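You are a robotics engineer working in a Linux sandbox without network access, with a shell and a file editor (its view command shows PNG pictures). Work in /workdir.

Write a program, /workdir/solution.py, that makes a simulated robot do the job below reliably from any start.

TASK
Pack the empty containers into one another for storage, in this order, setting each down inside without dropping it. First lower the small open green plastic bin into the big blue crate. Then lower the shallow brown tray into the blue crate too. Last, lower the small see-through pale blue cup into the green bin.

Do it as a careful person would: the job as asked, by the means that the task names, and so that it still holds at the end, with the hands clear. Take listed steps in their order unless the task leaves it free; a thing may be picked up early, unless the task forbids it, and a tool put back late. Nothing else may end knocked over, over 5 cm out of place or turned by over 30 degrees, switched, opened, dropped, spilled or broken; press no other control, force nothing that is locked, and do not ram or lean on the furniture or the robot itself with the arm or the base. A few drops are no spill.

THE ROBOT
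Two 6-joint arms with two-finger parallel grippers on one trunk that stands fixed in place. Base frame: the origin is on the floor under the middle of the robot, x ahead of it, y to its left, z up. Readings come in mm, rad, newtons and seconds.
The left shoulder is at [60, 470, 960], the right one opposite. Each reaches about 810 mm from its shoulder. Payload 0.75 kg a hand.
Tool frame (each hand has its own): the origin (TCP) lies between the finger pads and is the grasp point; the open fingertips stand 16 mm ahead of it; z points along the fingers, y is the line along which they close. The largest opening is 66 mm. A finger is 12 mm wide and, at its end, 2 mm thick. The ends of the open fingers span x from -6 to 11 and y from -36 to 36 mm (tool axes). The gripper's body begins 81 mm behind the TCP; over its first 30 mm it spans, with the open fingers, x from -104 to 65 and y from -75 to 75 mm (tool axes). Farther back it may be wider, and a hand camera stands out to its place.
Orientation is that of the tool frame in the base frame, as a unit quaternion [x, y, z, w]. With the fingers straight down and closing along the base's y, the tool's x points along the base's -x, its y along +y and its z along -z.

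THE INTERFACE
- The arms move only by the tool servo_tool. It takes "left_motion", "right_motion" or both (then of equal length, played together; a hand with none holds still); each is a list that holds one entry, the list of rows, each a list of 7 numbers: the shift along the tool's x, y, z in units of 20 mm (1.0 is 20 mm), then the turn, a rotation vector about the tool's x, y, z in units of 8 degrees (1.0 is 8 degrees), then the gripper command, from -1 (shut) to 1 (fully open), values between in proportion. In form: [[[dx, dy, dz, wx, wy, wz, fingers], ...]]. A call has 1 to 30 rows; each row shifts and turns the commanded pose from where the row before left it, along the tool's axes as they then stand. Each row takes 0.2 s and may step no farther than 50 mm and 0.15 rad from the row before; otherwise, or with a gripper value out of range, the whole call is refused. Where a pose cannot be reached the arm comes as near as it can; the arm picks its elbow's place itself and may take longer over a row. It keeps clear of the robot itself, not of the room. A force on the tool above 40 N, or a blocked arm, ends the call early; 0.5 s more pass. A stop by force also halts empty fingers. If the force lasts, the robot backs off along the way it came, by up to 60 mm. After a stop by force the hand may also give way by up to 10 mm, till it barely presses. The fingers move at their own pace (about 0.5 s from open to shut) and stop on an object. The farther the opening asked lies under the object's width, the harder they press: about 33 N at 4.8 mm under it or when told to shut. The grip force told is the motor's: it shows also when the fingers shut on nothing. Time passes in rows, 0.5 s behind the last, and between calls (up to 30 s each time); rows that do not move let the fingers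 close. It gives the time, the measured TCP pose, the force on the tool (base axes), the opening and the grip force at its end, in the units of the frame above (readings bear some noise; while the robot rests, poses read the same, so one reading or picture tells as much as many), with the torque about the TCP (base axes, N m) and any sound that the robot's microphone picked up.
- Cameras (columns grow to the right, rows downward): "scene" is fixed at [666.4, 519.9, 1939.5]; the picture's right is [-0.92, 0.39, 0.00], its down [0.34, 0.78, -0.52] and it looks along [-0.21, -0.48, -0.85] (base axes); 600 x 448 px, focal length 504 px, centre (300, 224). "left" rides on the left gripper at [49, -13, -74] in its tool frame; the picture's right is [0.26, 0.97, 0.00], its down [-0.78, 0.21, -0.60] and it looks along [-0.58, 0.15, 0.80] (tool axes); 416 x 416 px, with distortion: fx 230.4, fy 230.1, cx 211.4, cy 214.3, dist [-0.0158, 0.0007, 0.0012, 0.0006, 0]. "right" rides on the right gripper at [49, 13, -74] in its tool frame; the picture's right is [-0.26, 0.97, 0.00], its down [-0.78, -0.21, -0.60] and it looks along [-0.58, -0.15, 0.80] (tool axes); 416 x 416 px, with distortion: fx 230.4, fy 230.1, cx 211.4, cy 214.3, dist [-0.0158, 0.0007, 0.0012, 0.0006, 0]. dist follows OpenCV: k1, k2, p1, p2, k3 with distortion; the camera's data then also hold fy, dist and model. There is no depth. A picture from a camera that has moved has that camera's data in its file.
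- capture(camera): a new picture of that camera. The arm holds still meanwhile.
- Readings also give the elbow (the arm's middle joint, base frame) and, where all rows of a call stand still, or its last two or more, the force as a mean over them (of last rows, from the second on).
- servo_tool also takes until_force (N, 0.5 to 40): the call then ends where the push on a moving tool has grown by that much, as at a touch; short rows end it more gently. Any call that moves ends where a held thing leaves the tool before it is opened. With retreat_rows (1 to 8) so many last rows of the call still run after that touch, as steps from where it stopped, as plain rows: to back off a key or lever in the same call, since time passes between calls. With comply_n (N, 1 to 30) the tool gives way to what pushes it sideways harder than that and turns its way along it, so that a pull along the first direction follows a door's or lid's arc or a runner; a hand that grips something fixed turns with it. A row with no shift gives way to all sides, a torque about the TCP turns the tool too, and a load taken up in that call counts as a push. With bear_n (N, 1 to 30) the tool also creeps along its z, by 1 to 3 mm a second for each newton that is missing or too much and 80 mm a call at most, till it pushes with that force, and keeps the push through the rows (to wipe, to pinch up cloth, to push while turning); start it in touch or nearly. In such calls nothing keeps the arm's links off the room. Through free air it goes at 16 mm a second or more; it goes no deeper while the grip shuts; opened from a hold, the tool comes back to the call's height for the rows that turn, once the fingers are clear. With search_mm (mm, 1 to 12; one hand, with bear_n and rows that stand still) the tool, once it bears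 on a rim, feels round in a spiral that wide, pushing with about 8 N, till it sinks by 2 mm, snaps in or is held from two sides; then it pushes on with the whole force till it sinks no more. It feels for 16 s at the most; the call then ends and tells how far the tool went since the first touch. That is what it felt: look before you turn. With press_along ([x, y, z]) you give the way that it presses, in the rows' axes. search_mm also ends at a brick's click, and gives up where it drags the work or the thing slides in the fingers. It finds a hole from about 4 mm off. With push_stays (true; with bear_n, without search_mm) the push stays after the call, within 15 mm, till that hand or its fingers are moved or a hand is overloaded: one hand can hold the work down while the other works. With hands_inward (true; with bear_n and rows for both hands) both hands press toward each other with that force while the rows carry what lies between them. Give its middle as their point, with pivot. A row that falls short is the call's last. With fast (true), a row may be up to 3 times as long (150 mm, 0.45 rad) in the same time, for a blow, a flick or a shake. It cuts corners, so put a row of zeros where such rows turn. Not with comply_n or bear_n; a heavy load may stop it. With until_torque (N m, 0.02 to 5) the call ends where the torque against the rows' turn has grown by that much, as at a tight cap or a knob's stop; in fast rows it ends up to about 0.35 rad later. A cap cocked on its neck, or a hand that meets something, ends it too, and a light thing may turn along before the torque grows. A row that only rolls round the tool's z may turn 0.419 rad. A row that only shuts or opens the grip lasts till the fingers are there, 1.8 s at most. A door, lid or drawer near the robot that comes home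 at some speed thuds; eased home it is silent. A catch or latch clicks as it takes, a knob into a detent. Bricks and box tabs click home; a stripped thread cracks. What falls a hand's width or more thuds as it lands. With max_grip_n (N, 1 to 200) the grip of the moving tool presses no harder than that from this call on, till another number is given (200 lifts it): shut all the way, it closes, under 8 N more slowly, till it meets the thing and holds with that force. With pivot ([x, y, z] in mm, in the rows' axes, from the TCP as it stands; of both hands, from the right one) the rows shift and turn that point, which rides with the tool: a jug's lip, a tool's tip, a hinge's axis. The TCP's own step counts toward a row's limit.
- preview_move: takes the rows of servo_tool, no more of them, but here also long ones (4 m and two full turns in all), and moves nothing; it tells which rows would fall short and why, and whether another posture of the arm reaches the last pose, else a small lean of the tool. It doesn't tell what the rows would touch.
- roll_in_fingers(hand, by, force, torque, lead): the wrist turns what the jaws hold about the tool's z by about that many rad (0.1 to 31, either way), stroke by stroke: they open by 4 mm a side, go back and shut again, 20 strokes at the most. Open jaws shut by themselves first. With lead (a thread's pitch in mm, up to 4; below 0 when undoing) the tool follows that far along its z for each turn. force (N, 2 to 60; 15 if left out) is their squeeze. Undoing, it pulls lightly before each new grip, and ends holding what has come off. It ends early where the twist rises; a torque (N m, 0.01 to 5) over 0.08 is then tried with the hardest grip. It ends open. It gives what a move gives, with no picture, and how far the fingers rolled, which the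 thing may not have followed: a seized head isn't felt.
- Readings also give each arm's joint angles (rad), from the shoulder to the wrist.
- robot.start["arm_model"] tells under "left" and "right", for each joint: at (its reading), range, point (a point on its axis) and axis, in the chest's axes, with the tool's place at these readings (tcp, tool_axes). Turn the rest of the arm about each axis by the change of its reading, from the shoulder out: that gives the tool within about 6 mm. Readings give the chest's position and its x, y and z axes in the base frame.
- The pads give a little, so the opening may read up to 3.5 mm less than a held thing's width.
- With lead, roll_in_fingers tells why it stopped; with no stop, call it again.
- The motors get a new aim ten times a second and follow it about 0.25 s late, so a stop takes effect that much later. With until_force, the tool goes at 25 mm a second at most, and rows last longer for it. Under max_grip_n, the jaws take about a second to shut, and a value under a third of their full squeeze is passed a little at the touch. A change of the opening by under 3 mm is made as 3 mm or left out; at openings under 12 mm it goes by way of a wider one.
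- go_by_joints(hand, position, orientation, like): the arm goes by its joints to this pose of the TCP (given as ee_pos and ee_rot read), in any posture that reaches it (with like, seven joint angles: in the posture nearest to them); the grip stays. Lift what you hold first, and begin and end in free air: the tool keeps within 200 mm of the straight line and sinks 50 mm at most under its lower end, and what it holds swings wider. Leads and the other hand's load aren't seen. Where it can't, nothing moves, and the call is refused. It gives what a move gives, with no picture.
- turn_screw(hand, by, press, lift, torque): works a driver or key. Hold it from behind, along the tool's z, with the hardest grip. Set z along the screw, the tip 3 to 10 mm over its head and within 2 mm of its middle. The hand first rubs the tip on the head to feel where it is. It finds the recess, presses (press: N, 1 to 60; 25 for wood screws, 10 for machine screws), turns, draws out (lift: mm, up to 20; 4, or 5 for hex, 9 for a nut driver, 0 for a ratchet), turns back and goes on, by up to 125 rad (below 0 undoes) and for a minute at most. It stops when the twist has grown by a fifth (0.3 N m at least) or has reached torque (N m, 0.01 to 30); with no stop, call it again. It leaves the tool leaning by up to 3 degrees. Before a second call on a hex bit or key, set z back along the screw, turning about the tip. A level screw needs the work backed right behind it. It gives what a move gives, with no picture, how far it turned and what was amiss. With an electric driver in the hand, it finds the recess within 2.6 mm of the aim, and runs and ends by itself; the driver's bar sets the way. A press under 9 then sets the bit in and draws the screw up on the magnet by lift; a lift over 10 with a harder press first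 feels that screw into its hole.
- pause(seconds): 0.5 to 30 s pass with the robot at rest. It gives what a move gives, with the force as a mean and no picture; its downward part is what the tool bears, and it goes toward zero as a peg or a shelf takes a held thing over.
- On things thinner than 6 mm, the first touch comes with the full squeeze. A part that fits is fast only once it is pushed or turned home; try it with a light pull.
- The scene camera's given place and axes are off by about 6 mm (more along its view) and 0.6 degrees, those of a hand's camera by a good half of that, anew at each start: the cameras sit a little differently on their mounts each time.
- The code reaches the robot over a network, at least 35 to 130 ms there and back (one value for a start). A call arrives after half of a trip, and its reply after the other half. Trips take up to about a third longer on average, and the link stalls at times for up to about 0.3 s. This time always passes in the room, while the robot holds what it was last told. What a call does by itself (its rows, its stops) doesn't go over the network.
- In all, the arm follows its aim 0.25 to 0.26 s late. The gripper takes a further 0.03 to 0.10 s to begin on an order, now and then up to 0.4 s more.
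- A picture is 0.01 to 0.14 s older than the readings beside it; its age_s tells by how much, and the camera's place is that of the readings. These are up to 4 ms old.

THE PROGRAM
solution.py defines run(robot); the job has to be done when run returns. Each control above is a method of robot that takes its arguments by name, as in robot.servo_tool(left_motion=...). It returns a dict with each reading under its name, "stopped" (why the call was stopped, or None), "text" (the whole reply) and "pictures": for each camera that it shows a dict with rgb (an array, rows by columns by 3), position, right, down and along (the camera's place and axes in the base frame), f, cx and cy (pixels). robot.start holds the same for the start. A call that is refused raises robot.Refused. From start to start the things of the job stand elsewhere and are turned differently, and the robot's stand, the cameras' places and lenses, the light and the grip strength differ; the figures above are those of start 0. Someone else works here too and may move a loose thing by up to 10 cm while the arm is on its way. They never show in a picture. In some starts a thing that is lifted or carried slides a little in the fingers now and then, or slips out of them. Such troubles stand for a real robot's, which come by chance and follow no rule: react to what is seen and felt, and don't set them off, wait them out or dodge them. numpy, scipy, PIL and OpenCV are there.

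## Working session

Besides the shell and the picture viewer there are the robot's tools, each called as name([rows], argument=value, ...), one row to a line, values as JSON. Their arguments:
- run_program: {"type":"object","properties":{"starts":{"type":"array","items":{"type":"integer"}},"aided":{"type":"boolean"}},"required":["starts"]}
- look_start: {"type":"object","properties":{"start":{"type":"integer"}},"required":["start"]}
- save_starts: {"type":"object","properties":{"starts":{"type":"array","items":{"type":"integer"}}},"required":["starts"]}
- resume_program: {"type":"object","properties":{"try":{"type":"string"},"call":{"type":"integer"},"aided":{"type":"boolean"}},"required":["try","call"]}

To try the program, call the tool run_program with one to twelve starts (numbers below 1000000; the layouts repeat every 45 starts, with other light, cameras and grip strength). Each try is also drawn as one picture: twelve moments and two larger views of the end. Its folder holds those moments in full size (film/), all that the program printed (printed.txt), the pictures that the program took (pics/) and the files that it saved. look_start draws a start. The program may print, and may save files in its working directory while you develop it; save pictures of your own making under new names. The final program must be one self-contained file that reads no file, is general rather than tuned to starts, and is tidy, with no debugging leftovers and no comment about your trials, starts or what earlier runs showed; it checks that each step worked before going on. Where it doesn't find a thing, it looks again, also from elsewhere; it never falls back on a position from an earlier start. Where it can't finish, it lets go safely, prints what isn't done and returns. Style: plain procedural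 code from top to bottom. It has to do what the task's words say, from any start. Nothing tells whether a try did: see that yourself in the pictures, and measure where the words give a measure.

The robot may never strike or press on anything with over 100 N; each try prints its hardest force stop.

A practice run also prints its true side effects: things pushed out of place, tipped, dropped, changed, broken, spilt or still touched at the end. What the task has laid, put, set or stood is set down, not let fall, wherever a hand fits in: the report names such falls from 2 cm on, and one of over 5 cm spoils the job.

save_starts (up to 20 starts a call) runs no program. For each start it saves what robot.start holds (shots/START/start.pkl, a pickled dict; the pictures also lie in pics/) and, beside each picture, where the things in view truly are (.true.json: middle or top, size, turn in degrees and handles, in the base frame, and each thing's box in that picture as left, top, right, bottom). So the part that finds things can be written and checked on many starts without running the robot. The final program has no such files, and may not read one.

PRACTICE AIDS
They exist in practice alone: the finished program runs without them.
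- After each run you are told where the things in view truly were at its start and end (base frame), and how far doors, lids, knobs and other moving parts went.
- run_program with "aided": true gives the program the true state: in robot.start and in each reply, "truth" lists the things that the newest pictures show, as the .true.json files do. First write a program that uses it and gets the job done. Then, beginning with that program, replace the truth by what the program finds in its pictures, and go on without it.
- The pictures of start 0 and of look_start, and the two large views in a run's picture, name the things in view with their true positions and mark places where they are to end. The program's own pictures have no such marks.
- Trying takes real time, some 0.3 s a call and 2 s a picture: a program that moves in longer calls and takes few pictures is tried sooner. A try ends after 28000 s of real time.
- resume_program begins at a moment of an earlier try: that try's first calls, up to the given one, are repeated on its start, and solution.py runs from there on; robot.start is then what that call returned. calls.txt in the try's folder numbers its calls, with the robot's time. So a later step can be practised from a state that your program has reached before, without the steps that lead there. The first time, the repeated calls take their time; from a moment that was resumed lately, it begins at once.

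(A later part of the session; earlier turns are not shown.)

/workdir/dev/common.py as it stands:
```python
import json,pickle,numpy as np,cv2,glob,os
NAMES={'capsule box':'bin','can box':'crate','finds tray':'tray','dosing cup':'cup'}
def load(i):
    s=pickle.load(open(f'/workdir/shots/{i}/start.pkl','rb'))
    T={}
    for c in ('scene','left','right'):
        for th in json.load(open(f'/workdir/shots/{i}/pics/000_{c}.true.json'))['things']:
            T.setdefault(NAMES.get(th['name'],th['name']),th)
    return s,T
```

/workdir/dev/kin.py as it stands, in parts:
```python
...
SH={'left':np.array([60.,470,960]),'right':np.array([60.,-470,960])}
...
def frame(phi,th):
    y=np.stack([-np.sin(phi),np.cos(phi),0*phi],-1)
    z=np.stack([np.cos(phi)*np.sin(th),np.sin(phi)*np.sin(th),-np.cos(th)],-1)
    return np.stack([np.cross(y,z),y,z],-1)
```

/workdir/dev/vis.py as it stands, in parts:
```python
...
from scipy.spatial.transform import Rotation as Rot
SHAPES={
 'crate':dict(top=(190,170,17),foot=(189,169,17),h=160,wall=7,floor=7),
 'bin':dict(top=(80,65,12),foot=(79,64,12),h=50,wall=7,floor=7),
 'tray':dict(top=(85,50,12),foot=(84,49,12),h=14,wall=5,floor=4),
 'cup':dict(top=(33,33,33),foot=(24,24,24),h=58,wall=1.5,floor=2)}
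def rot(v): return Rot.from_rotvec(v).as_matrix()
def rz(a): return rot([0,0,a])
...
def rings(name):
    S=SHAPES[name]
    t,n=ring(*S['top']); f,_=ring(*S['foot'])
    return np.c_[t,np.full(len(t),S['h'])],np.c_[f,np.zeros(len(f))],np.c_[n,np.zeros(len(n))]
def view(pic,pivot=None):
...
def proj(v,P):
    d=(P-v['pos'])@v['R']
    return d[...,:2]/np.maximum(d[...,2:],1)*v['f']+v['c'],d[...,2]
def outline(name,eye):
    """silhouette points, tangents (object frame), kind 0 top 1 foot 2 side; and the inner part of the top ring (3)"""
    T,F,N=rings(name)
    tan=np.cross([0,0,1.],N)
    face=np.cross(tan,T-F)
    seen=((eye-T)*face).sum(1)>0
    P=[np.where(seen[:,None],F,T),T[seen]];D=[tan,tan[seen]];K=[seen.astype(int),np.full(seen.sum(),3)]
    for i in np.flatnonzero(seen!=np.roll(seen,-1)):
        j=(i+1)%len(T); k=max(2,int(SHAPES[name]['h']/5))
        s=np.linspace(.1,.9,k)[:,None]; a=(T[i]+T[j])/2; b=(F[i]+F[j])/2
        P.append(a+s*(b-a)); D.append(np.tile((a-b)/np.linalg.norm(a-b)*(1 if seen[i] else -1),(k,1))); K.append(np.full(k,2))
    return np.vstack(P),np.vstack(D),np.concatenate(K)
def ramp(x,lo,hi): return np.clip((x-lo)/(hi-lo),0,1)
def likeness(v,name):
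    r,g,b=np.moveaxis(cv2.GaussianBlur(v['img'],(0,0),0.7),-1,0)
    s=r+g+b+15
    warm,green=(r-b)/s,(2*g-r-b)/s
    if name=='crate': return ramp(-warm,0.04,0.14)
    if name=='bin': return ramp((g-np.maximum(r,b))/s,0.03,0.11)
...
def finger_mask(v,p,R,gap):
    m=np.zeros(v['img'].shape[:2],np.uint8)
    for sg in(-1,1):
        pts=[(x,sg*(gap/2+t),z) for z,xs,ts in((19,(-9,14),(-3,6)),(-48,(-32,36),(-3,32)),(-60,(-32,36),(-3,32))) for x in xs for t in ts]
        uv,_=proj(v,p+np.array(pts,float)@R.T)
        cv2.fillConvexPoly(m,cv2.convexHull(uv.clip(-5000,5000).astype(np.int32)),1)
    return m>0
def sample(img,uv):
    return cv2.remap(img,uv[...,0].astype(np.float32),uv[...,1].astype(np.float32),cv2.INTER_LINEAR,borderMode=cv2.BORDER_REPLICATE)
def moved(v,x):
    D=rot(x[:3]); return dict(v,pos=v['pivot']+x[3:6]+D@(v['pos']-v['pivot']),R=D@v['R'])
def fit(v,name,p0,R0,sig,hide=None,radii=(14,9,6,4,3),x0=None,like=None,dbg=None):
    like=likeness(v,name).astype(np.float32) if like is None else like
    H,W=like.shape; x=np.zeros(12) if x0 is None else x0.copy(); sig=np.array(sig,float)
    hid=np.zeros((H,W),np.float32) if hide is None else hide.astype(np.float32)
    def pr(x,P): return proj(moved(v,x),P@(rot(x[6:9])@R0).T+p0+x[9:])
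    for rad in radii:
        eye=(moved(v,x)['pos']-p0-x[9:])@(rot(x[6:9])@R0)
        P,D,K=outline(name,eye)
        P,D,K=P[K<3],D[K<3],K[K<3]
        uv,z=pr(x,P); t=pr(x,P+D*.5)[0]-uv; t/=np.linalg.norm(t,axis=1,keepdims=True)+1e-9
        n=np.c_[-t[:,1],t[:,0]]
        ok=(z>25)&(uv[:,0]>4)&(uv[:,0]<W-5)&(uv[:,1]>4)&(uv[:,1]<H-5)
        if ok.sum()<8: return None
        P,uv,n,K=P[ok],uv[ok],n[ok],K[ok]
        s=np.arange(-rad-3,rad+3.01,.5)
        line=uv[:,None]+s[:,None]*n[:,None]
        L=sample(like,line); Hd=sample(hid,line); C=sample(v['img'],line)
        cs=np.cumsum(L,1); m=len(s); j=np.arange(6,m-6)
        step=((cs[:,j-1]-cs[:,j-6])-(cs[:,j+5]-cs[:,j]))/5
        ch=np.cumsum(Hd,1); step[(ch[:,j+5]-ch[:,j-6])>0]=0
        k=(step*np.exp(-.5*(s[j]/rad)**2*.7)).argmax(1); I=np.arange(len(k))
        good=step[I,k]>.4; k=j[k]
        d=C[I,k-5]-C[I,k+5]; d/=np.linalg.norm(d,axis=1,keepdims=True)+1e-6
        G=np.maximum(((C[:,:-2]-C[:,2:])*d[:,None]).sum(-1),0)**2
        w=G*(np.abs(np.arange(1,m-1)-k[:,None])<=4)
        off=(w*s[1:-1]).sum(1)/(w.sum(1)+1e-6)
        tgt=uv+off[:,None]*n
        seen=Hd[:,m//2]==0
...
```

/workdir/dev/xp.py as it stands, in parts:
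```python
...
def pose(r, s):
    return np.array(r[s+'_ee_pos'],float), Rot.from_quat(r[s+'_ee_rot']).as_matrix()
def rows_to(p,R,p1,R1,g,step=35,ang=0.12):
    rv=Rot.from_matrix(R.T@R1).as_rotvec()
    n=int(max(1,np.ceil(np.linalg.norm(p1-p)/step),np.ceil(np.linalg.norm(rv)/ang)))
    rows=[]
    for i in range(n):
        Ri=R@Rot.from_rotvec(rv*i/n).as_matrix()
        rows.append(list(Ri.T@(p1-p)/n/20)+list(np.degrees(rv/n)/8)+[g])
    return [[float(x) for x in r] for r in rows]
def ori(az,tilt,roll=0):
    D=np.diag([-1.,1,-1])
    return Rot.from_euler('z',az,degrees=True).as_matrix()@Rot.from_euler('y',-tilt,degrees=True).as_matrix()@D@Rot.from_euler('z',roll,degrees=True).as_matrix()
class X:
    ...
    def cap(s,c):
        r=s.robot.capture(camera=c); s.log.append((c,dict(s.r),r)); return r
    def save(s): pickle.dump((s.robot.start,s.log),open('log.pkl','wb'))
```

View /workdir/dev/v.png

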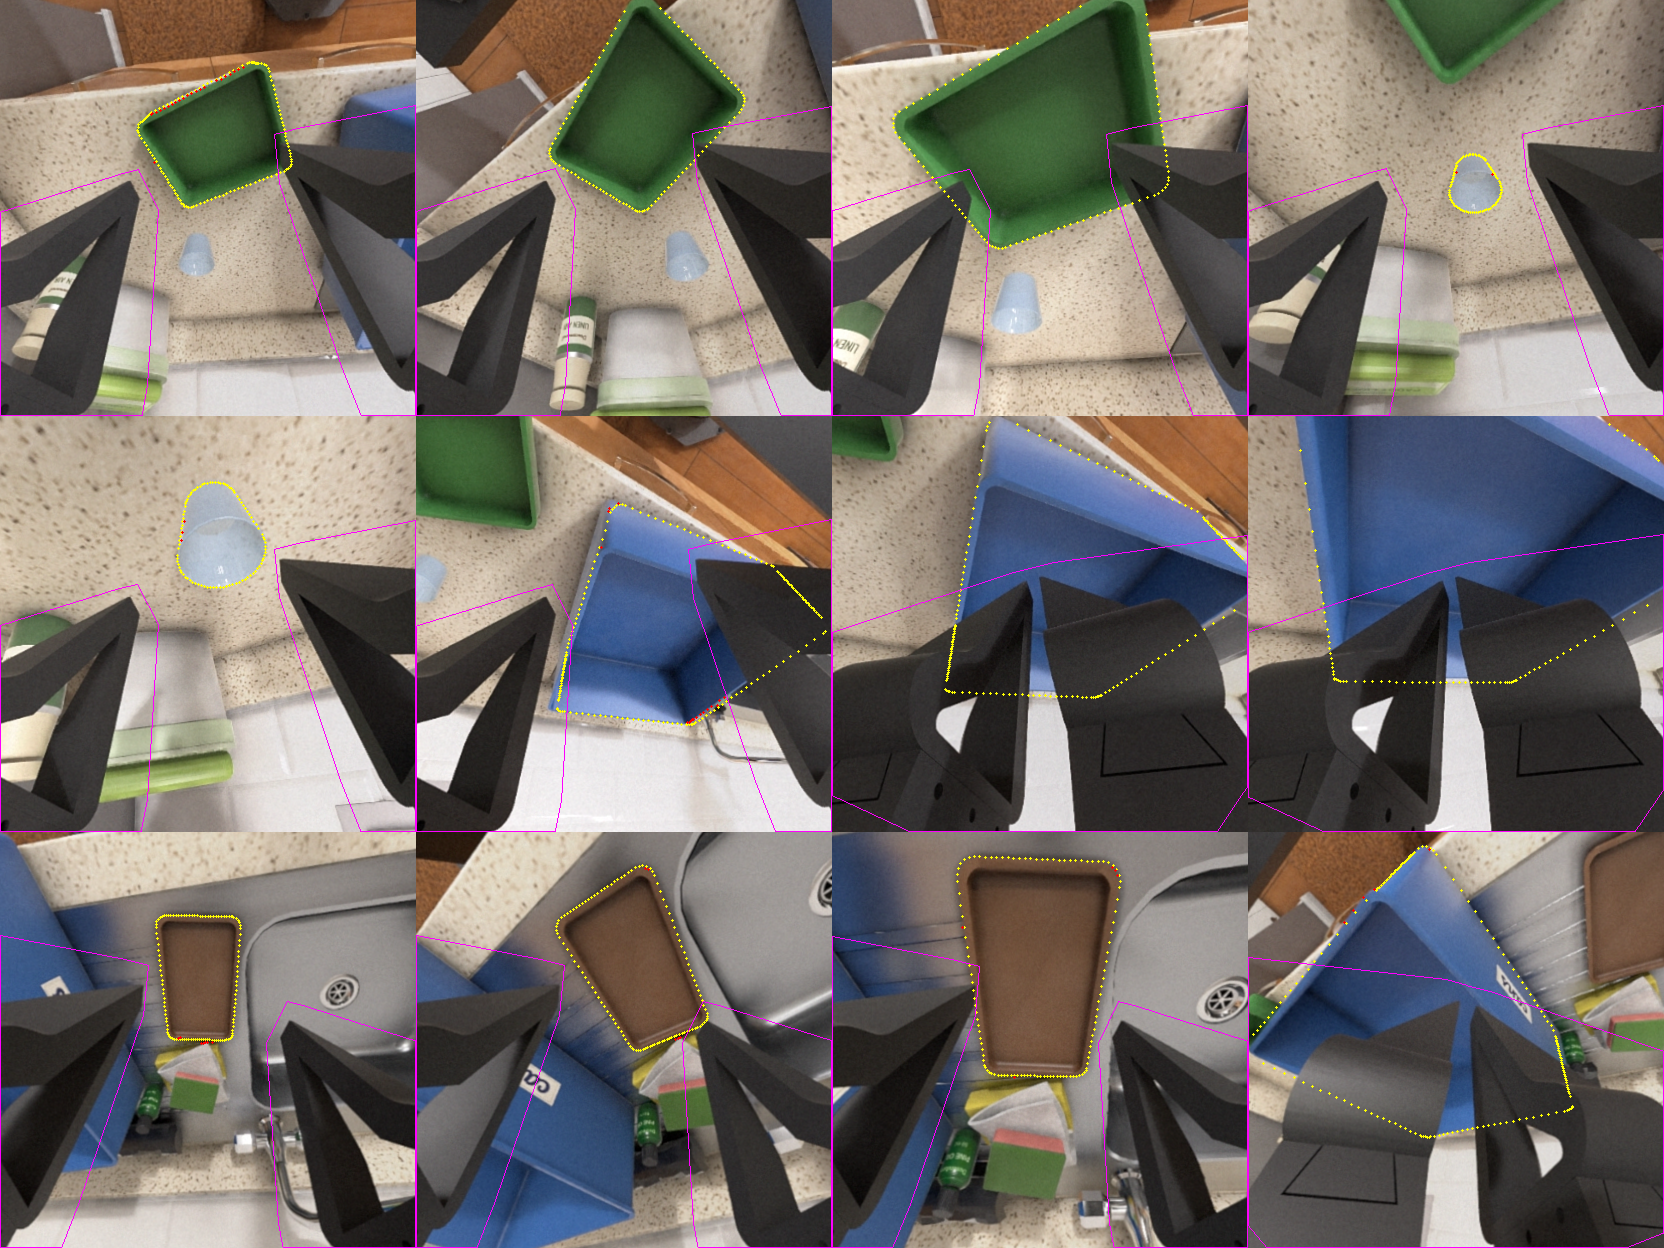

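```bash
cd /workdir/dev; python3 -c "
from common import *
def crop(run,j,x,y,w=200):
    st,log=pickle.load(open(f'../runs/{run}/log.pkl','rb')); c,r,cp=log[j]
    im=cp['pictures'][c]['rgb'][y:y+w,x:x+w,::-1]
    return cv2.resize((255*(im/255.)**.7).astype(np.uint8),(520,520),interpolation=cv2.INTER_CUBIC)
ims=[crop('005_start9',4,60,0,300),crop('005_start1',4,60,0,300),crop('005_start32',7,130,50,150),crop('005_start32',17,80,80,250),crop('005_start32',9,110,70,200),crop('005_start9',10,100,0,220)]
cv2.imwrite('v.png',np.vstack([np.hstack(ims[:3]),np.hstack(ims[3:])]))
"
```

```text
(no output)
```

View /workdir/dev/v.png

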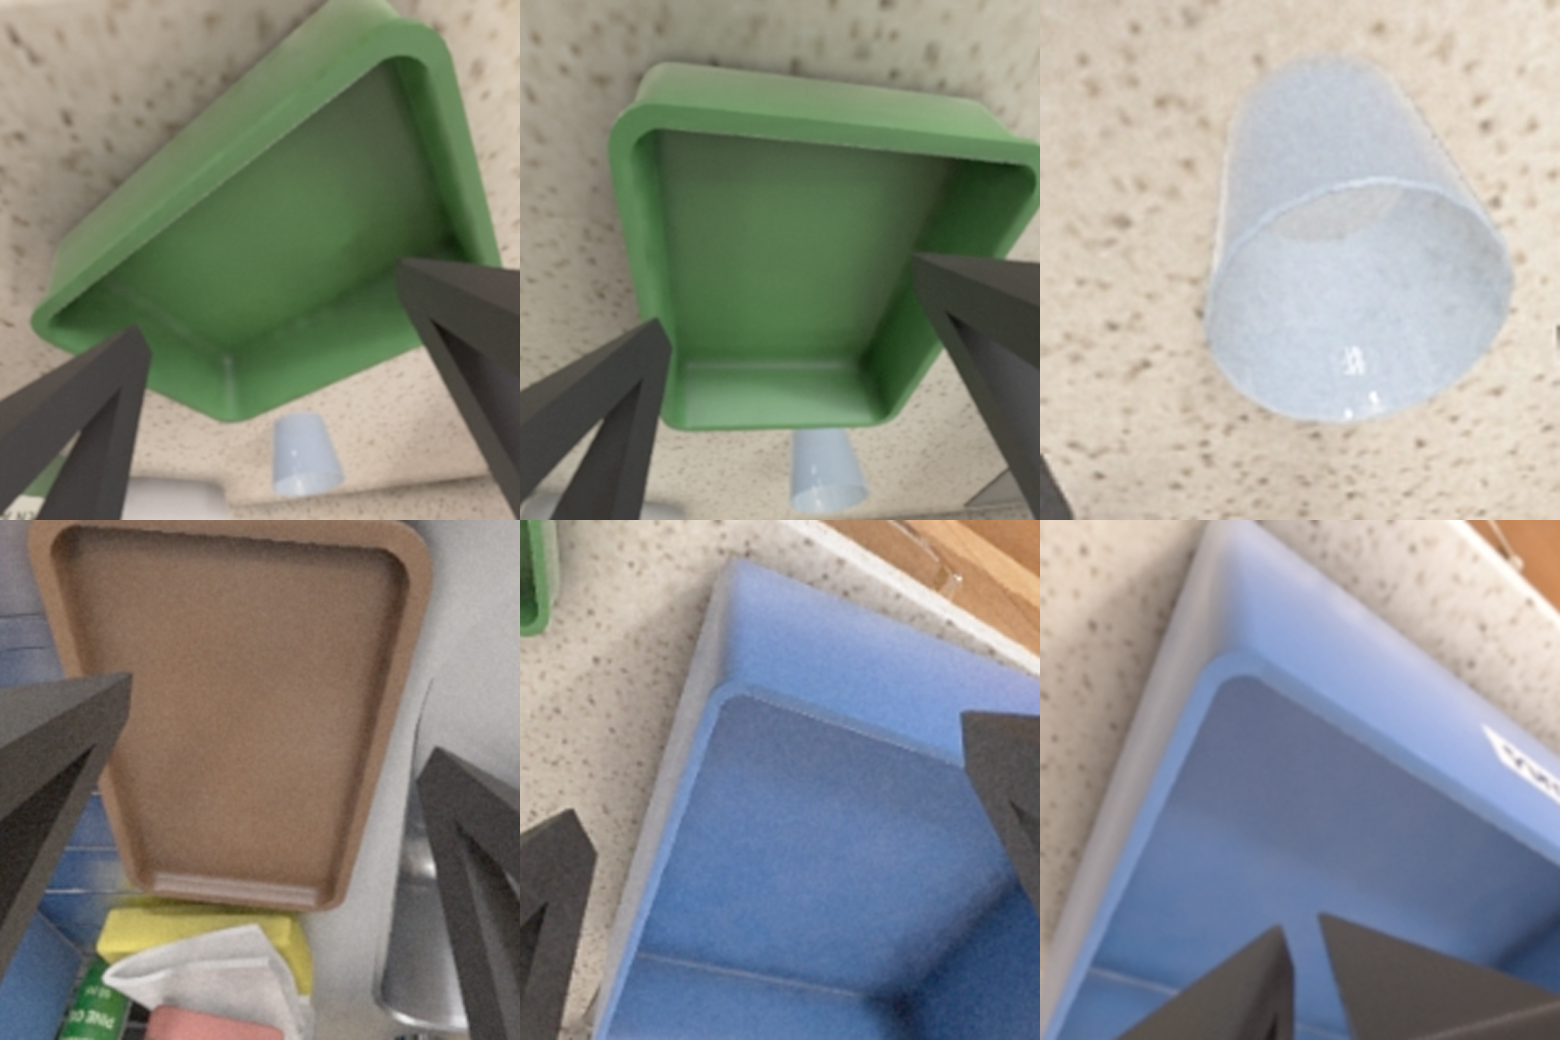

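```bash
cd /workdir/dev; python3 - <<'E'
s=open('vis.py').read()
s=s.replace(s[s.index('SHAPES={'):s.index('def rot(')],'''SHAPES={
 'crate':dict(top=(193,173,16),foot=(190,170,13),h=160,rim=7),
 'bin':dict(top=(83,68,14),foot=(80,65,11),h=50,rim=7),
 'tray':dict(top=(88,53,14),foot=(85,50,11),h=14,rim=7),
 'cup':dict(top=(33,33,33),foot=(24,24,24),h=58,rim=1)}
''')
a=s.index('def outline'); b=s.index('def ramp')
s=s[:a]+'''def outline(name,eye):
    S=SHAPES[name]
    T,F,N=rings(name)
    tan=np.cross([0,0,1.],N)
    face=np.cross(tan,T-F); face/=np.linalg.norm(face,axis=1,keepdims=True)
    facing=((eye-F)*face).sum(1)/np.linalg.norm(eye-F,axis=1)
    seen=facing>0
    foot=seen if name=='cup' else facing>(2 if name=='tray' else .25)
    P=[T[~seen],F[foot]];D=[tan[~seen],tan[foot]];K=[np.zeros((~seen).sum(),int),np.ones(foot.sum(),int)]
    if name!='cup':
        P.append((T-N*S['rim'])[seen]); D.append(-tan[seen]); K.append(np.full(seen.sum(),3))
    if name=='cup':
      for i in np.flatnonzero(seen!=np.roll(seen,-1)):
        j=(i+1)%len(T); k=10
        s=np.linspace(.1,.9,k)[:,None]; a=(T[i]+T[j])/2; b=(F[i]+F[j])/2
        P.append(a+s*(b-a)); D.append(np.tile((a-b)/np.linalg.norm(a-b)*(1 if seen[i] else -1),(k,1))); K.append(np.full(k,2))
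    return np.vstack(P),np.vstack(D),np.concatenate(K)
'''+s[b:]
s=s.replace("        P,D,K=P[K<3],D[K<3],K[K<3]\n","")
s=s.replace("        cs=np.cumsum(L,1); m=len(s)","        inner=K==3; L[inner]=4*np.log(C[inner].sum(-1)+30)\n        cs=np.cumsum(L,1); m=len(s)")
s=s.replace("        ch=np.cumsum(Hd,1)","        step[inner]*=sample(like,line[inner])[:,j-3]>.5\n        ch=np.cumsum(Hd,1)")
s=s.replace("P=Pg)","P=Pg,n=ng)")
open('vis.py','w').write(s)
E
cat > t2.py <<'E'
from common import *
from vis import *
import vis
from xp import pose
from scipy.optimize import least_squares
np.set_printoptions(precision=1,suppress=True,linewidth=200)
targets=['bin']*6+['cup']*3+['crate']*4+['tray']*6+['crate']*4
runs=['005_start9','005_start32','005_start1']
obs={n:[] for n in SHAPES}
for ri,run in enumerate(runs):
  st,log=pickle.load(open(f'../runs/{run}/log.pkl','rb'))
  for (c,r,cp),n in zip(log,targets):
    T={NAMES.get(t['name']):t for t in cp['truth']}
    p,R=pose(r,c); v=view(cp['pictures'][c],p); t=T[n]
    hide=finger_mask(v,p,R,r[c+'_finger_gap']); dbg={}
    p0=np.array([*t['centre'][:2],t['foot_top_z'][0]]); R0=rz(np.radians(t['yaw']))
    f=fit(v,n,p0,R0,[.07]*3+[8]*3+[1e-5,1e-5,.005]+[.3]*3,hide,radii=(25,18,12,8,5,3,3),dbg=dbg)
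    if f:
        obs[n].append((ri*2+(c=='left'),v,f,dbg))
        if ri<2: print(c[0],n[:3],np.array(r[c+'_joint angles'])[[0,1,3,5,6]].round(1),'tool rot',np.degrees(R.T@f['x'][:3]),'dp',f['x'][3:6],'sd',np.degrees(np.sqrt(np.diag(f['cov']))[:3]).max().round(1),f"{f['share']:.2f} {f['n']} {f['rms']:.2f}")
for n in SHAPES:
    O=obs[n]; T,F,N=rings(n)
    def res(z):
        out=[]
        for k,(g,v,f,d) in enumerate(O):
            x=z[3+18+6*k:][:6]; P=d['P']; K=d['K']
            NN=N[np.linalg.norm(P[:,None,:2]-T[None,:,:2],axis=2).argmin(1)]
            off=np.where(K==0,z[0],np.where(K==1,z[1],np.where(K==3,z[2],z[1]+(z[0]-z[1])*P[:,2]/58)))
            uv,_=proj(moved(v,x),(P+NN*off[:,None])@f['R'].T+f['p'])
            out+= [((uv-d['tg'])*d['n']).sum(1)[d['inl']]/1.5,x[:3]/.06,(x[3:]-z[3+3*g:][:3])/2.5]
        return np.concatenate(out+[z[3:21]/4,z[:3]/10])
    z=np.r_[np.zeros(21),np.concatenate([f['x'][:6] for _,_,f,_ in O])]
    z=least_squares(res,z,x_scale='jac').x
    print(n,z[:3],z[3:21])
E
python3 t2.py
```

```text
r bin [ 0.2 -0.2  1.4  1.9  0. ] tool rot [-0.7 -1.3  1.2] dp [1.3 2.9 1.5] sd 1.1 1.00 101 0.31Traceback (most recent call last):
  File "/workdir/dev/t2.py", line 17, in <module>
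    f=fit(v,n,p0,R0,[.07]*3+[8]*3+[1e-5,1e-5,.005]+[.3]*3,hide,radii=(25,18,12,8,5,3,3),dbg=dbg)
  File "/workdir/dev/vis.py", line 95, in fit
    step[inner]*=sample(like,line[inner])[:,j-3]>.5
                 ~~~~~~^^^^^^^^^^^^^^^^^^
  File "/workdir/dev/vis.py", line 73, in sample
    return cv2.remap(img,uv[...,0].astype(np.float32),uv[...,1].astype(np.float32),cv2.INTER_LINEAR,borderMode=cv2.BORDER_REPLICATE)
           ~~~~~~~~~^^^^^^^^^^^^^^^^^^^^^^^^^^^^^^^^^^^^^^^^^^^^^^^^^^^^^^^^^^^^^^^^^^^^^^^^^^^^^^^^^^^^^^^^^^^^^^^^^^^^^^^^^^^^^^^^
cv2.error: OpenCV(4.12.0) /io/opencv/modules/imgproc/src/imgwarp.cpp:1703: error: (-215:Assertion failed) !_map1.empty() in function 'remap'
```

```bash
cd /workdir/dev; python3 - <<'E'
s=open('vis.py').read()
s=s.replace("        step[inner]*=sample(like,line[inner])[:,j-3]>.5\n","        step[inner]*=(sample(like,line)[:,j-3]>.5)[inner]\n")
open('vis.py','w').write(s)
E
python3 t2.py
```

```text
r bin [ 0.2 -0.2  1.4  1.9  0. ] tool rot [-0.7 -1.3  1.2] dp [1.3 2.9 1.5] sd 1.1 1.00 101 0.31
r bin [ 0.2 -0.1  1.5  1.8  0.5] tool rot [-2.  -0.9  1.3] dp [-0.6  0.3  1.2] sd 1.0 1.00 103 0.23
r bin [ 0.2 -0.1  1.5  1.8 -0.5] tool rot [-0.4 -1.4  1.4] dp [2.3 1.6 1.3] sd 0.9 0.96 90 0.32
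r bin [ 0.2 -0.1  1.7  1.5  0. ] tool rot [-1.  -1.9  1.6] dp [-1.   0.8  0.6] sd 0.9 1.00 72 0.18
r bin [ 0.2 -0.4  2.2  1.1  0. ] tool rot [-0.6 -1.6  1.9] dp [-0.8  1.   2.4] sd 0.8 0.97 69 0.19
r bin [ 0.2 -0.3  1.5  1.7  0. ] tool rot [-1.1 -1.3  1.4] dp [1.  1.7 2.7] sd 0.9 1.00 114 0.32
r cup [ 0.2  0.3  1.   1.8 -0. ] tool rot [-0.7 -1.8  0.5] dp [-3.1 -0.9  4.1] sd 2.9 0.97 89 0.38
r cup [0.2 0.3 1.3 1.1 0.2] tool rot [-1.2 -1.3  0.3] dp [-2.1  0.1  3.8] sd 3.7 0.92 83 0.56
r cup [0.2 0.3 0.8 1.9 0. ] tool rot [-0.9 -1.6  0.4] dp [-2.6 -1.   5.2] sd 3.0 0.98 90 0.38
r cra [0.8 0.2 0.8 2.  0. ] tool rot [-1.  -2.1  1. ] dp [-1.7  2.   1.2] sd 0.8 0.90 52 0.25
r cra [0.8 0.2 1.  1.7 0. ] tool rot [-1.2 -1.6  1.7] dp [-0.7  3.2  0.1] sd 2.7 1.00 21 0.17
r cra [0.8 0.3 0.9 1.5 0. ] tool rot [-0.4 -0.8  1.7] dp [-1.4  3.3 -0.7] sd 3.0 1.00 19 0.12
r cra [0.8 0.2 0.8 2.  0. ] tool rot [-1. -2.  1.] dp [-1.7  2.   1.9] sd 0.7 0.95 54 0.33
l tra [0.3 0.1 1.1 2.  0. ] tool rot [ 0.1  0.7 -2.1] dp [ 7.7 -0.8 -3.7] sd 1.2 0.97 94 0.37
l tra [ 0.3  0.1  1.3  1.7 -0.5] tool rot [ 0.5 -0.2 -2. ] dp [ 4.3 -2.6 -5.2] sd 1.3 0.96 101 0.41
l tra [0.3 0.1 1.3 1.7 0.5] tool rot [-0.7  0.5 -2.2] dp [ 7.7  0.8 -4. ] sd 1.5 0.98 101 0.38
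l tra [0.3 0.2 1.5 1.5 0. ] tool rot [-0.1  0.9 -2.2] dp [ 7.6 -2.2 -4.1] sd 1.3 0.99 78 0.45
l tra [ 0.3 -0.1  1.9  1.1  0. ] tool rot [ 0.7  1.2 -2.1] dp [ 9.3 -1.5 -0.9] sd 1.9 0.72 31 0.42
l tra [ 0.3 -0.   1.3  1.7  0. ] tool rot [ 0.4  0.9 -2.1] dp [11.1 -0.1 -3.2] sd 1.1 0.98 99 0.39
l cra [ 0.8 -0.1  1.1  2.   0. ] tool rot [ 0.5  0.3 -2.2] dp [ 6.3 -4.  -0.8] sd 0.8 0.96 54 0.20
l cra [ 0.8 -0.1  1.2  1.7  0. ] tool rot [-0.5 -1.4 -1.8] dp [ 2.4 -3.5  1.3] sd 2.7 0.96 23 0.24
l cra [0.8 0.1 1.2 1.4 0. ] tool rot [ 0.6 -1.9 -1.9] dp [ 5.3 -2.   0.5] sd 2.6 0.95 21 0.16
l cra [ 0.8 -0.   1.   2.  -0. ] tool rot [ 0.5  0.3 -2.2] dp [ 6.6 -3.7 -1.2] sd 0.8 0.98 52 0.17
r bin [ 0.2 -0.3  1.5  1.9 -0. ] tool rot [-1.1 -0.2  1.2] dp [4.2 5.6 1.4] sd 1.2 1.00 100 0.39
r bin [ 0.2 -0.2  1.6  1.8  0.5] tool rot [-1.7  0.1  1.4] dp [2.1 2.7 0.9] sd 1.0 1.00 102 0.24
r bin [ 0.2 -0.2  1.6  1.8 -0.5] tool rot [-1.2 -1.4  1.6] dp [0.8 4.  1.4] sd 1.1 1.00 102 0.25
r bin [ 0.2 -0.2  1.9  1.5 -0. ] tool rot [-1.3 -0.8  1.8] dp [1.2 4.4 1.1] sd 0.9 0.97 70 0.21
r bin [ 0.2 -0.6  2.3  1.1 -0. ] tool rot [-0.6 -0.3  2.3] dp [1.8 4.8 2.5] sd 0.7 0.75 68 0.30
r bin [ 0.2 -0.4  1.6  1.8 -0. ] tool rot [-1.2 -0.1  1.4] dp [4.  5.4 2. ] sd 1.0 0.99 110 0.35
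r cup [ 0.   0.1  1.2  1.7 -0. ] tool rot [-1.  -0.8 -0.5] dp [-1.3  1.1  4.5] sd 2.9 0.99 91 0.46
r cup [0.1 0.1 1.6 1.1 0.2] tool rot [-1.3 -0.6  0.3] dp [-1.   1.5  3.7] sd 3.7 0.98 90 0.52
r cup [0.  0.1 1.1 1.8 0. ] tool rot [-0.9 -0.7 -0.7] dp [-1.1  1.6  5.3] sd 3.0 1.00 92 0.48
r cra [ 0.8 -0.1  1.1  2.   0. ] tool rot [-1.5 -0.9  0.5] dp [0.6 2.8 2.1] sd 0.7 0.95 57 0.25
r cra [ 0.8 -0.1  1.3  1.7  0. ] tool rot [-0.7 -1.   1.2] dp [-0.7  4.1  1.7] sd 2.8 1.00 24 0.33
r cra [ 0.8 -0.   1.3  1.4  0. ] tool rot [-1.  -0.7  1.5] dp [ 0.7  2.1 -0.3] sd 2.7 1.00 18 0.14
r cra [ 0.8 -0.1  1.1  2.   0. ] tool rot [-1.5 -0.9  0.5] dp [0.7 2.8 2.1] sd 0.7 0.95 56 0.28
l tra [0.4 0.3 0.8 2.1 0. ] tool rot [ 1.4  2.2 -2.2] dp [-6.   2.1  3.1] sd 1.4 0.96 111 0.40
l tra [ 0.4  0.3  1.   1.8 -0.5] tool rot [ 2.5  1.2 -2.8] dp [-5.4  2.8  3.2] sd 1.7 0.97 100 0.42
l tra [0.4 0.3 1.  1.8 0.5] tool rot [-0.3  3.3 -2.9] dp [-3.7 -1.1  3.4] sd 1.8 0.93 88 0.31
l tra [0.4 0.3 1.3 1.6 0. ] tool rot [ 1.9  2.6 -3.5] dp [-4.3  1.9  3.7] sd 1.1 0.99 107 0.39
l tra [0.4 0.  1.8 1.1 0. ] tool rot [ 1.7  3.6 -5. ] dp [-2.1  1.9  2.3] sd 0.8 0.87 90 0.43
l tra [0.4 0.1 1.1 1.8 0. ] tool rot [ 1.8  2.8 -2.9] dp [-3.7  0.8  1.9] sd 1.3 0.97 112 0.41
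l cra [0.9 0.1 0.8 2.  0. ] tool rot [ 1.5  2.8 -2.3] dp [-7.3  6.8  4. ] sd 0.7 0.80 57 0.32
l cra [ 0.9  0.1  1.   1.7 -0. ] tool rot [ 1.3  3.4 -2.3] dp [-1.9  3.9 -0.1] sd 2.7 0.94 17 0.49
l cra [0.9 0.3 1.  1.5 0. ] tool rot [ 0.7  3.1 -3.3] dp [-4.1  5.8 -1.1] sd 3.1 1.00 12 0.24
l cra [0.9 0.2 0.8 2.  0. ] tool rot [ 1.6  2.7 -2.3] dp [-5.5  7.3  2.6] sd 0.7 0.81 55 0.27
crate [-0.7 -3.9  0.4] [-1.9  2.1  1.2  5.4 -3.3 -0.9  0.1  2.5  1.8 -3.2  6.  -0.5  0.6 -3.1 -0.9  6.   5.5 -0.8]
bin [ 0.8 -0.   1.7] [-2.5 -0.2  3.1  0.  -0.   0.  -0.3  3.7  3.2 -0.  -0.   0.  -1.7 -2.1  5.3  0.   0.   0. ]
tray [ 0.7 -0.   1.5] [-0.  -0.   0.   5.8 -2.2 -1.7  0.  -0.   0.  -4.   2.5  5.3  0.  -0.   0.   0.4  3.8  3.4]
cup [-0.8 -1.4 -0. ] [ 0.9 -0.3 -1.  -0.   0.  -0.   1.9  1.1 -0.8 -0.  -0.   0.   0.8 -1.3 -1.2 -0.  -0.   0. ]
```

```bash
cd /workdir; python3 - <<'E'
import pickle
st,log=pickle.load(open('runs/005_start9/log.pkl','rb'))
print([(c[0],r['time'],[t['centre'][:2] for t in cp['truth'] if t['name']=='finds tray']) for c,r,cp in log][10:16])
E
cat > solution.py <<'E'
import sys; sys.path.insert(0,'/workdir/dev')
from xp import *
import kin
np.set_printoptions(precision=1,suppress=True,linewidth=200)
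NAMES={'capsule box':'bin','can box':'crate','finds tray':'tray','dosing cup':'cup'}
def run(robot):
    x=X(robot)
    def truth(h,n):
        r=x.cap(h); t={NAMES.get(t['name']):t for t in r['truth']}.get(n); print('   truth',n,t and (t['centre'],t['yaw'],t['tilt'])); return t
    def go(h,p,R,g,step=35,settle=0,**kw):
        p=np.array(p,float)
        rows=rows_to(*x.cmd[h],p,R,g,step)+[[0,0,0,0,0,0,g]]*settle
        r=x.r=robot.servo_tool(**{h+'_motion':[rows]},**kw)
        pm,Rm=pose(r,h); x.cmd[h]=(p,R)
        if r['stopped']: x.cmd[h]=(pm,Rm)
        print(h[0],r['time'],p,'err',(pm-p),'F',r[h+'_force'],'gap',r[h+'_finger_gap'],r[h+'_gripper_force'],r['stopped'])
        return pm
    def test(h,n,half,zc,depth,th,along,sg,s,phi=None,lean=0,touch=False):
        t={NAMES.get(t['name']):t for t in robot.start['truth']}[n]
        c=np.array(t['centre']); d=c[:2]-kin.SH[h][:2]; az=np.arctan2(d[1],d[0])
        go(h,np.r_[kin.SH[h][:2]+d*min(1,400/np.linalg.norm(d)),1130],ori(np.degrees(az),5),1)
        t=truth(h,n); c=np.array(t['centre'])
        if phi is None:
            phi=np.radians(t['yaw']+along); phi=az+(phi-az+np.pi/2)%np.pi-np.pi/2
        else: phi=az
        hd=np.array([np.cos(phi),np.sin(phi),0]); y=np.array([-hd[1],hd[0],0])
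        R=Rot.from_rotvec(hd*np.radians(lean)*sg).as_matrix()@kin.frame(np.array(phi),np.radians(np.array(th)))
        q=np.r_[c[:2],t['foot_top_z'][1]-depth]+s*hd-sg*half*y; p=q-zc*R[:,2]
        print('---',n,p,R[:,2])
        Z=np.array([0,0,1.])
        go(h,p+90*Z,R,0.2); x.cap(h)
        for dz in (50,30,20): go(h,p+dz*Z,R,0.2,step=10)
        if touch: 
            go(h,p-15*Z,R,0.2,step=3,until_force=6); print(x.r['text'][:200])
            p=x.cmd[h][0]
            go(h,p,R,0.2,settle=3)
        else:
            for dz in (10,5,0): go(h,p+dz*Z,R,0.2,step=5)
        x.cap(h)
        go(h,p,R,-1); truth(h,n)
        go(h,p+40*Z,R,-1,step=10); truth(h,n)
        go(h,p+100*Z,R,-1,step=30); truth(h,n); x.cap('scene')
        go(h,p+25*Z,R,-1,step=15)
        go(h,p-20*Z,R,-1,step=4,until_force=6); truth(h,n)
        p=x.cmd[h][0]
        go(h,p,R,-0.3); truth(h,n)
        go(h,p+100*Z,R,-0.3,step=20); truth(h,n)
    test('right','bin',63,2,14,25,0,-1,-40)
    test('right','cup',31,6,10,35,0,-1,0,phi=0,lean=9)
    test('left','tray',48,12,5,18,0,1,-30,touch=True)
    x.save()
E
```

```text
[('r', 21.8, [[471.0, 363.0]]), ('r', 23.4, [[471.0, 363.0]]), ('r', 25.3, [[471.0, 363.0]]), ('l', 28.7, [[471.0, 363.0]]), ('l', 30.7, [[471.0, 363.0]]), ('l', 33.5, [[471.0, 363.0]])]
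```

run_program(starts=[32], aided=true)

```text
start 32: the program ran to its end; ended at 63 s after 74 calls; force stops 0; side effects: none; picture: runs/006_start32/film.png
truly, at the start (base frame, mm): capsule box middle [366.0, -410.0, 935.0], turned -71.0 degrees; can box middle [499.0, -48.0, 994.0], turned -173.0 degrees; finds tray middle [483.0, 276.0, 921.0], turned 172.0 degrees; dosing cup middle [577.0, -463.0, 939.0], turned -83.0 degrees; freshener button middle [618.0, -722.0, 1079.0], slid to -0.0 (shut 0.0, open 4.0); scouring sponge middle [628.0, 249.0, 987.0]; tap spout middle [731.0, 436.0, 1105.0], turned to -37.0 degrees (shut -37.0, open 20.0); air freshener middle [618.0, -722.0, 989.0], turned -125.0 degrees
truly, at the end (base frame, mm): capsule box middle [363.0, -409.0, 935.0], turned -72.0 degrees; can box middle [499.0, -48.0, 994.0], turned -173.0 degrees; finds tray middle [479.0, 297.0, 921.0], turned 176.0 degrees; dosing cup middle [572.0, -467.0, 939.0], turned -94.0 degrees; scouring sponge middle [628.0, 249.0, 988.0]; sponge middle [625.0, 240.0, 928.0]; dish cloth middle [641.0, 249.0, 953.0], its own corners [[640.0, 297.0, 946.0], [634.0, 291.0, 947.0], [569.0, 276.0, 941.0], [585.0, 281.0, 950.0]], 38% lying open; lid middle [683.0, 154.0, 997.0], turned -100.0 degrees; pine oil bottle middle [683.0, 154.0, 959.0], turned -100.0 degrees; liner pack middle [755.0, -655.0, 1099.0]; caddy lid middle [765.0, -650.0, 1080.0], turned -122.0 degrees; freshener button middle [618.0, -722.0, 1079.0], slid to -0.0 (shut 0.0, open 4.0); food waste caddy middle [765.0, -650.0, 992.0], turned -122.0 degrees; air freshener middle [618.0, -722.0, 989.0], turned -125.0 degrees; tap spout middle [731.0, 436.0, 1105.0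], turned to -37.0 degrees (shut -37.0, open 20.0); boiler spur switch middle [879.0, -377.0, 1245.0], turned to 10.0 degrees (shut -10.0, open 10.0)
truly, parts that move: freshener button slides from 0 (shut) to 4 (open) mm: -0 at the start, -0 to -0 on the way, -0 at the end; tap spout turns from -37 (shut) to 20 (open) degrees: -37 at the start, -37 to -37 on the way, -37 at the end; room light switch turns from -10 (shut) to 10 (open) degrees: 10 at the start, 10 to 10 on the way, 10 at the end; boiler spur switch turns from -10 (shut) to 10 (open) degrees: 10 at the start, 10 to 10 on the way, 10 at the end; cold tap turns from 0 (shut) to 90 (open) degrees: 0 at the start, 0 to 0 on the way, 0 at the end
 lies on the row's line, as far along as the tool got
   truth cup ([572.0, -466.0, 940.0], -94.0, 3)
r 39.5 [ 572.  -434.1  966. ] err [-2.4  1.5  0. ] F [-10.9, -1.9, -4.4] gap 23.0 0.1 None
   truth cup ([572.0, -467.0, 939.0], -94.0, 0)
r 41.1 [ 572.  -434.1 1066. ] err [  2.4   0.9 -14. ] F [1.1, 0.5, -7.5] gap 23.0 0.1 None
   truth cup ([572.0, -467.0, 939.0], -94.0, 0)
l 43.0 [ 423.6  303.2 1130. ] err [-4.4  2.5 -2.7] F [-13.2, 6.8, -10.8] gap 66.0 0.1 None
   truth tray ([483.0, 276.0, 921.0], 172.0, 0)
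--- tray [442.9 233.2 934.4] [ 0.3 -0.  -1. ]
l 44.4 [ 442.9  233.2 1024.4] err [-1.6  1.2  3.7] F [2.7, -1.0, 5.8] gap 40.0 0.0 None
l 46.0 [442.9 233.2 984.4] err [-0.6  0.   3.1] F [3.1, -2.0, 6.2] gap 40.0 0.1 None
l 47.0 [442.9 233.2 964.4] err [-0.8  0.1  2.6] F [2.3, -2.4, 7.1] gap 40.0 0.0 None
l 47.8 [442.9 233.2 954.4] err [-0.5  0.   2.9] F [2.1, -2.0, 6.3] gap 40.0 0.1 None
l 50.1 [442.9 233.2 919.4] err [ 0.2 -0.4 19.5] F [-3.5, 1.9, -1.6] gap 40.0 0.1 stopped in row 9 (left hand): the force on the tool changed by as much as was asked; the commanded pose now lies on the row's line, as far along as the tool got
time: 50.1
left_ee_pos: [443.1, 232.8, 938.9]
left_ee_rot: [0.074, 0.985, -0.008, 0.156]
left_force: [-3.5, 1.9, -1.6]
left_wrist_torque: [-0.11, -0.4, -0.07]
left_finger_gap: 40.0
left_gripper_force:
l 51.5 [443.1 232.8 938.9] err [-0.4  0.7  0.1] F [2.0, -1.1, 0.1] gap 40.0 0.1 None
l 52.5 [443.1 232.8 938.9] err [-1.7  1.8 -0.1] F [-5.8, 4.7, -0.1] gap 2.0 28.9 None
   truth tray ([478.0, 289.0, 921.0], 176.0, 0)
l 54.0 [443.1 232.8 978.9] err [ -2.8   2.8 -13.6] F [-1.5, 1.3, -9.4] gap 2.0 29.5 None
   truth tray ([476.0, 290.0, 946.0], 177.0, 2)
l 55.2 [ 443.1  232.8 1038.9] err [ -0.3   0.8 -14.2] F [-0.3, -0.8, -9.0] gap 2.0 29.5 None
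   truth tray ([479.0, 286.0, 1005.0], 176.0, 2)
l 57.1 [443.1 232.8 963.9] err [-0.1  0.   6.4] F [2.2, -2.5, 6.0] gap 2.0 29.1 None
l 59.9 [443.1 232.8 918.9] err [-0.7  1.1 20.1] F [-6.8, 4.2, -3.4] gap 2.0 29.1 stopped in row 12 (left hand): the force on the tool changed by as much as was asked; the commanded pose now lies on the row's line, as far along as the tool got
   truth tray ([479.0, 289.0, 921.0], 177.0, 0)
l 61.3 [442.4 233.9 939. ] err [-2.6  0.4  0.3] F [-6.5, 4.0, -1.3] gap 23.0 0.0 None
   truth tray ([479.0, 297.0, 921.0], 176.0, 0)
l 62.9 [ 442.4  233.9 1039. ] err [  0.   -0.6 -13.9] F [-0.6, -1.1, -8.7] gap 23.0 0.0 None
   truth tray ([479.0, 297.0, 921.0], 176.0, 0)
```

```bash
cd /workdir; d=$(ls -d runs/* | tail -1); head -c 4200 $d/printed.txt
```

```text
r 1.2 [ 366. -410. 1130.] err [-3.4 -1.7  0.2] F [-10.5, -1.6, -8.2] gap 66.0 0.1 None
   truth bin ([366.0, -410.0, 935.0], -71.0, 0)
--- bin [ 412.3 -350.9  947.8] [ 0.1 -0.4 -0.9]
r 4.4 [ 412.3 -350.9 1037.8] err [-1.3 -0.6  0.1] F [-10.9, -8.1, -6.1] gap 40.0 0.0 None
r 5.8 [ 412.3 -350.9  997.8] err [-0.2  0.5  4. ] F [1.3, 0.8, 5.8] gap 40.0 0.0 None
r 6.8 [ 412.3 -350.9  977.8] err [0.4 0.3 4.6] F [1.8, 2.0, 5.0] gap 40.0 0.1 None
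r 7.6 [ 412.3 -350.9  967.8] err [0.5 0.1 4.3] F [1.3, 0.4, 5.7] gap 40.0 0.0 None
r 8.6 [ 412.3 -350.9  957.8] err [0.8 0.5 3.9] F [1.5, 0.6, 5.6] gap 40.0 0.1 None
r 9.3 [ 412.3 -350.9  952.8] err [0.7 0.5 3.6] F [1.4, 0.7, 6.0] gap 40.0 0.1 None
r 10.1 [ 412.3 -350.9  947.8] err [0.3 0.4 4.4] F [2.0, 1.9, 5.8] gap 40.0 0.0 None
r 11.1 [ 412.3 -350.9  947.8] err [0.5 0.2 3.9] F [1.2, 1.4, 7.2] gap 2.2 28.9 None
   truth bin ([363.0, -409.0, 935.0], -72.0, 0)
r 12.6 [ 412.3 -350.9  987.8] err [ -0.3  -0.6 -12.2] F [0.8, -0.9, -7.8] gap 2.0 29.2 None
   truth bin ([361.0, -410.0, 961.0], -73.0, 1)
r 13.6 [ 412.3 -350.9 1047.8] err [  1.7   0.9 -13.1] F [2.4, -0.4, -8.1] gap 2.0 28.5 None
   truth bin ([364.0, -408.0, 1020.0], -73.0, 1)
r 15.3 [ 412.3 -350.9  972.8] err [-0.1  0.4  4.6] F [1.2, 1.3, 6.1] gap 2.2 29.0 None
r 17.8 [ 412.3 -350.9  927.8] err [ 1.1  0.7 23.9] F [-3.0, -1.2, -3.0] gap 2.2 28.9 stopped in row 10 (right hand): the force on the tool changed by as much as was asked; the commanded pose now lies on the row's line, as far along as the tool got
   truth bin ([363.0, -409.0, 935.0], -73.0, 0)
r 18.6 [ 413.4 -350.2  951.7] err [-2.1 -0.6  1.9] F [-9.0, -4.2, -2.3] gap 23.2 0.1 None
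   truth bin ([363.0, -409.0, 935.0], -72.0, 0)
r 20.2 [ 413.4 -350.2 1051.7] err [ 0.3  0.5 -9.8] F [1.0, 0.8, -7.1] gap 23.2 0.0 None
   truth bin ([363.0, -409.0, 935.0], -72.0, 0)
r 23.1 [ 460.  -464.6 1130. ] err [-2.2 -0.8  0.7] F [-14.5, 0.5, -10.6] gap 66.0 0.1 None
   truth cup ([577.0, -463.0, 939.0], -83.0, 0)
--- cup [ 573.1 -431.3  962.9] [ 0.6 -0.1 -0.8]
r 24.7 [ 573.1 -431.3 1052.9] err [-2.8 -3.4  4.1] F [1.6, -0.3, 5.6] gap 40.0 0.1 None
r 26.2 [ 573.1 -431.3 1012.9] err [-1.7 -3.2  4.1] F [1.6, -0.8, 6.5] gap 40.0 0.1 None
r 27.1 [ 573.1 -431.3  992.9] err [-2.2 -3.2  4. ] F [1.2, -0.9, 5.9] gap 40.0 0.1 None
r 27.9 [ 573.1 -431.3  982.9] err [-2.1 -3.4  4.1] F [1.5, 0.5, 6.4] gap 40.0 0.2 None
r 28.8 [ 573.1 -431.3  972.9] err [-1.9 -3.1  4. ] F [2.0, 0.7, 7.2] gap 40.0 0.1 None
r 29.6 [ 573.1 -431.3  967.9] err [-1.9 -3.2  4.3] F [1.2, -0.1, 6.6] gap 40.0 0.0 None
r 30.4 [ 573.1 -431.3  962.9] err [-1.4 -3.2  4.6] F [2.1, -0.4, 6.8] gap 40.0 0.1 None
r 31.4 [ 573.1 -431.3  962.9] err [-1.2 -2.5  3.5] F [5.3, 1.4, 6.8] gap 6.0 28.8 None
   truth cup ([572.0, -465.0, 940.0], -94.0, 2)
r 32.8 [ 573.1 -431.3 1002.9] err [ -1.8  -2.5 -19.5] F [1.5, 0.8, -8.7] gap 5.8 29.3 None
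   truth cup ([570.0, -465.0, 957.0], -94.0, 1)
r 33.9 [ 573.1 -431.3 1062.9] err [ -0.   -2.1 -18.6] F [1.6, 0.3, -7.7] gap 5.8 29.5 None
   truth cup ([573.0, -464.0, 1018.0], -94.0, 1)
r 35.6 [ 573.1 -431.3  987.9] err [-1.8 -2.7  4.9] F [2.0, -0.2, 6.2] gap 5.8 29.5 None
r 38.2 [ 573.1 -431.3  942.9] err [-1.1 -2.8 23.1] F [-4.3, -0.6, -1.8] gap 6.0 29.0 stopped in row 11 (right hand): the force on the tool changed by as much as was asked; the commanded pose now lies on the row's line, as far along as the tool got
   truth cup ([572.0, -466.0, 940.0], -94.0, 3)
r 39.5 [ 572.  -434.1  966. ] err [-2.4  1.5  0. ] F [-10.9, -1.9, -4.4] gap 23.0 0.1 None
   truth cup ([572.0, -467.0, 939.0], -94.0, 0)
r 41.1 [ 572.  -434.1 1066. ] err [  2.4   0.9 -14. ] F [1.1, 0.5, -7.5] gap 23.0 0.1 None
   truth cup ([572.0, -467.0, 939.0], -94.0, 0)
l 43.0 [ 423.6  303.2 1130. ] err [-4.4  2.5 -2.7] F [-13.2, 6.8, -10.8] gap 66.0 0.1 None
   truth tray ([483.0, 276.0, 921.0], 172.0, 0)
--- tray [442.9 233.2 934.4] [ 0.3 -0.  -1. ]
l 44.4 [ 442.9  233.2 1024.4] err [-1.6  1.2  3.7] F [2.7, -1.0, 5.8] gap 40.0 0.0 None
l 46.0 [442.9 233.2 984.4] err [-0.6  0.   3.1] F [3.1, -2.0, 6.2] gap 40.0 0.1 None
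l 47.0 [442.9 233.2 964.4] err [-0.8  0.1  2.6] F [2.3, -2.4, 7.1] gap 40.0 0.0 None
l 47.8 [442.9 233.2 954.4] err [-0.
```

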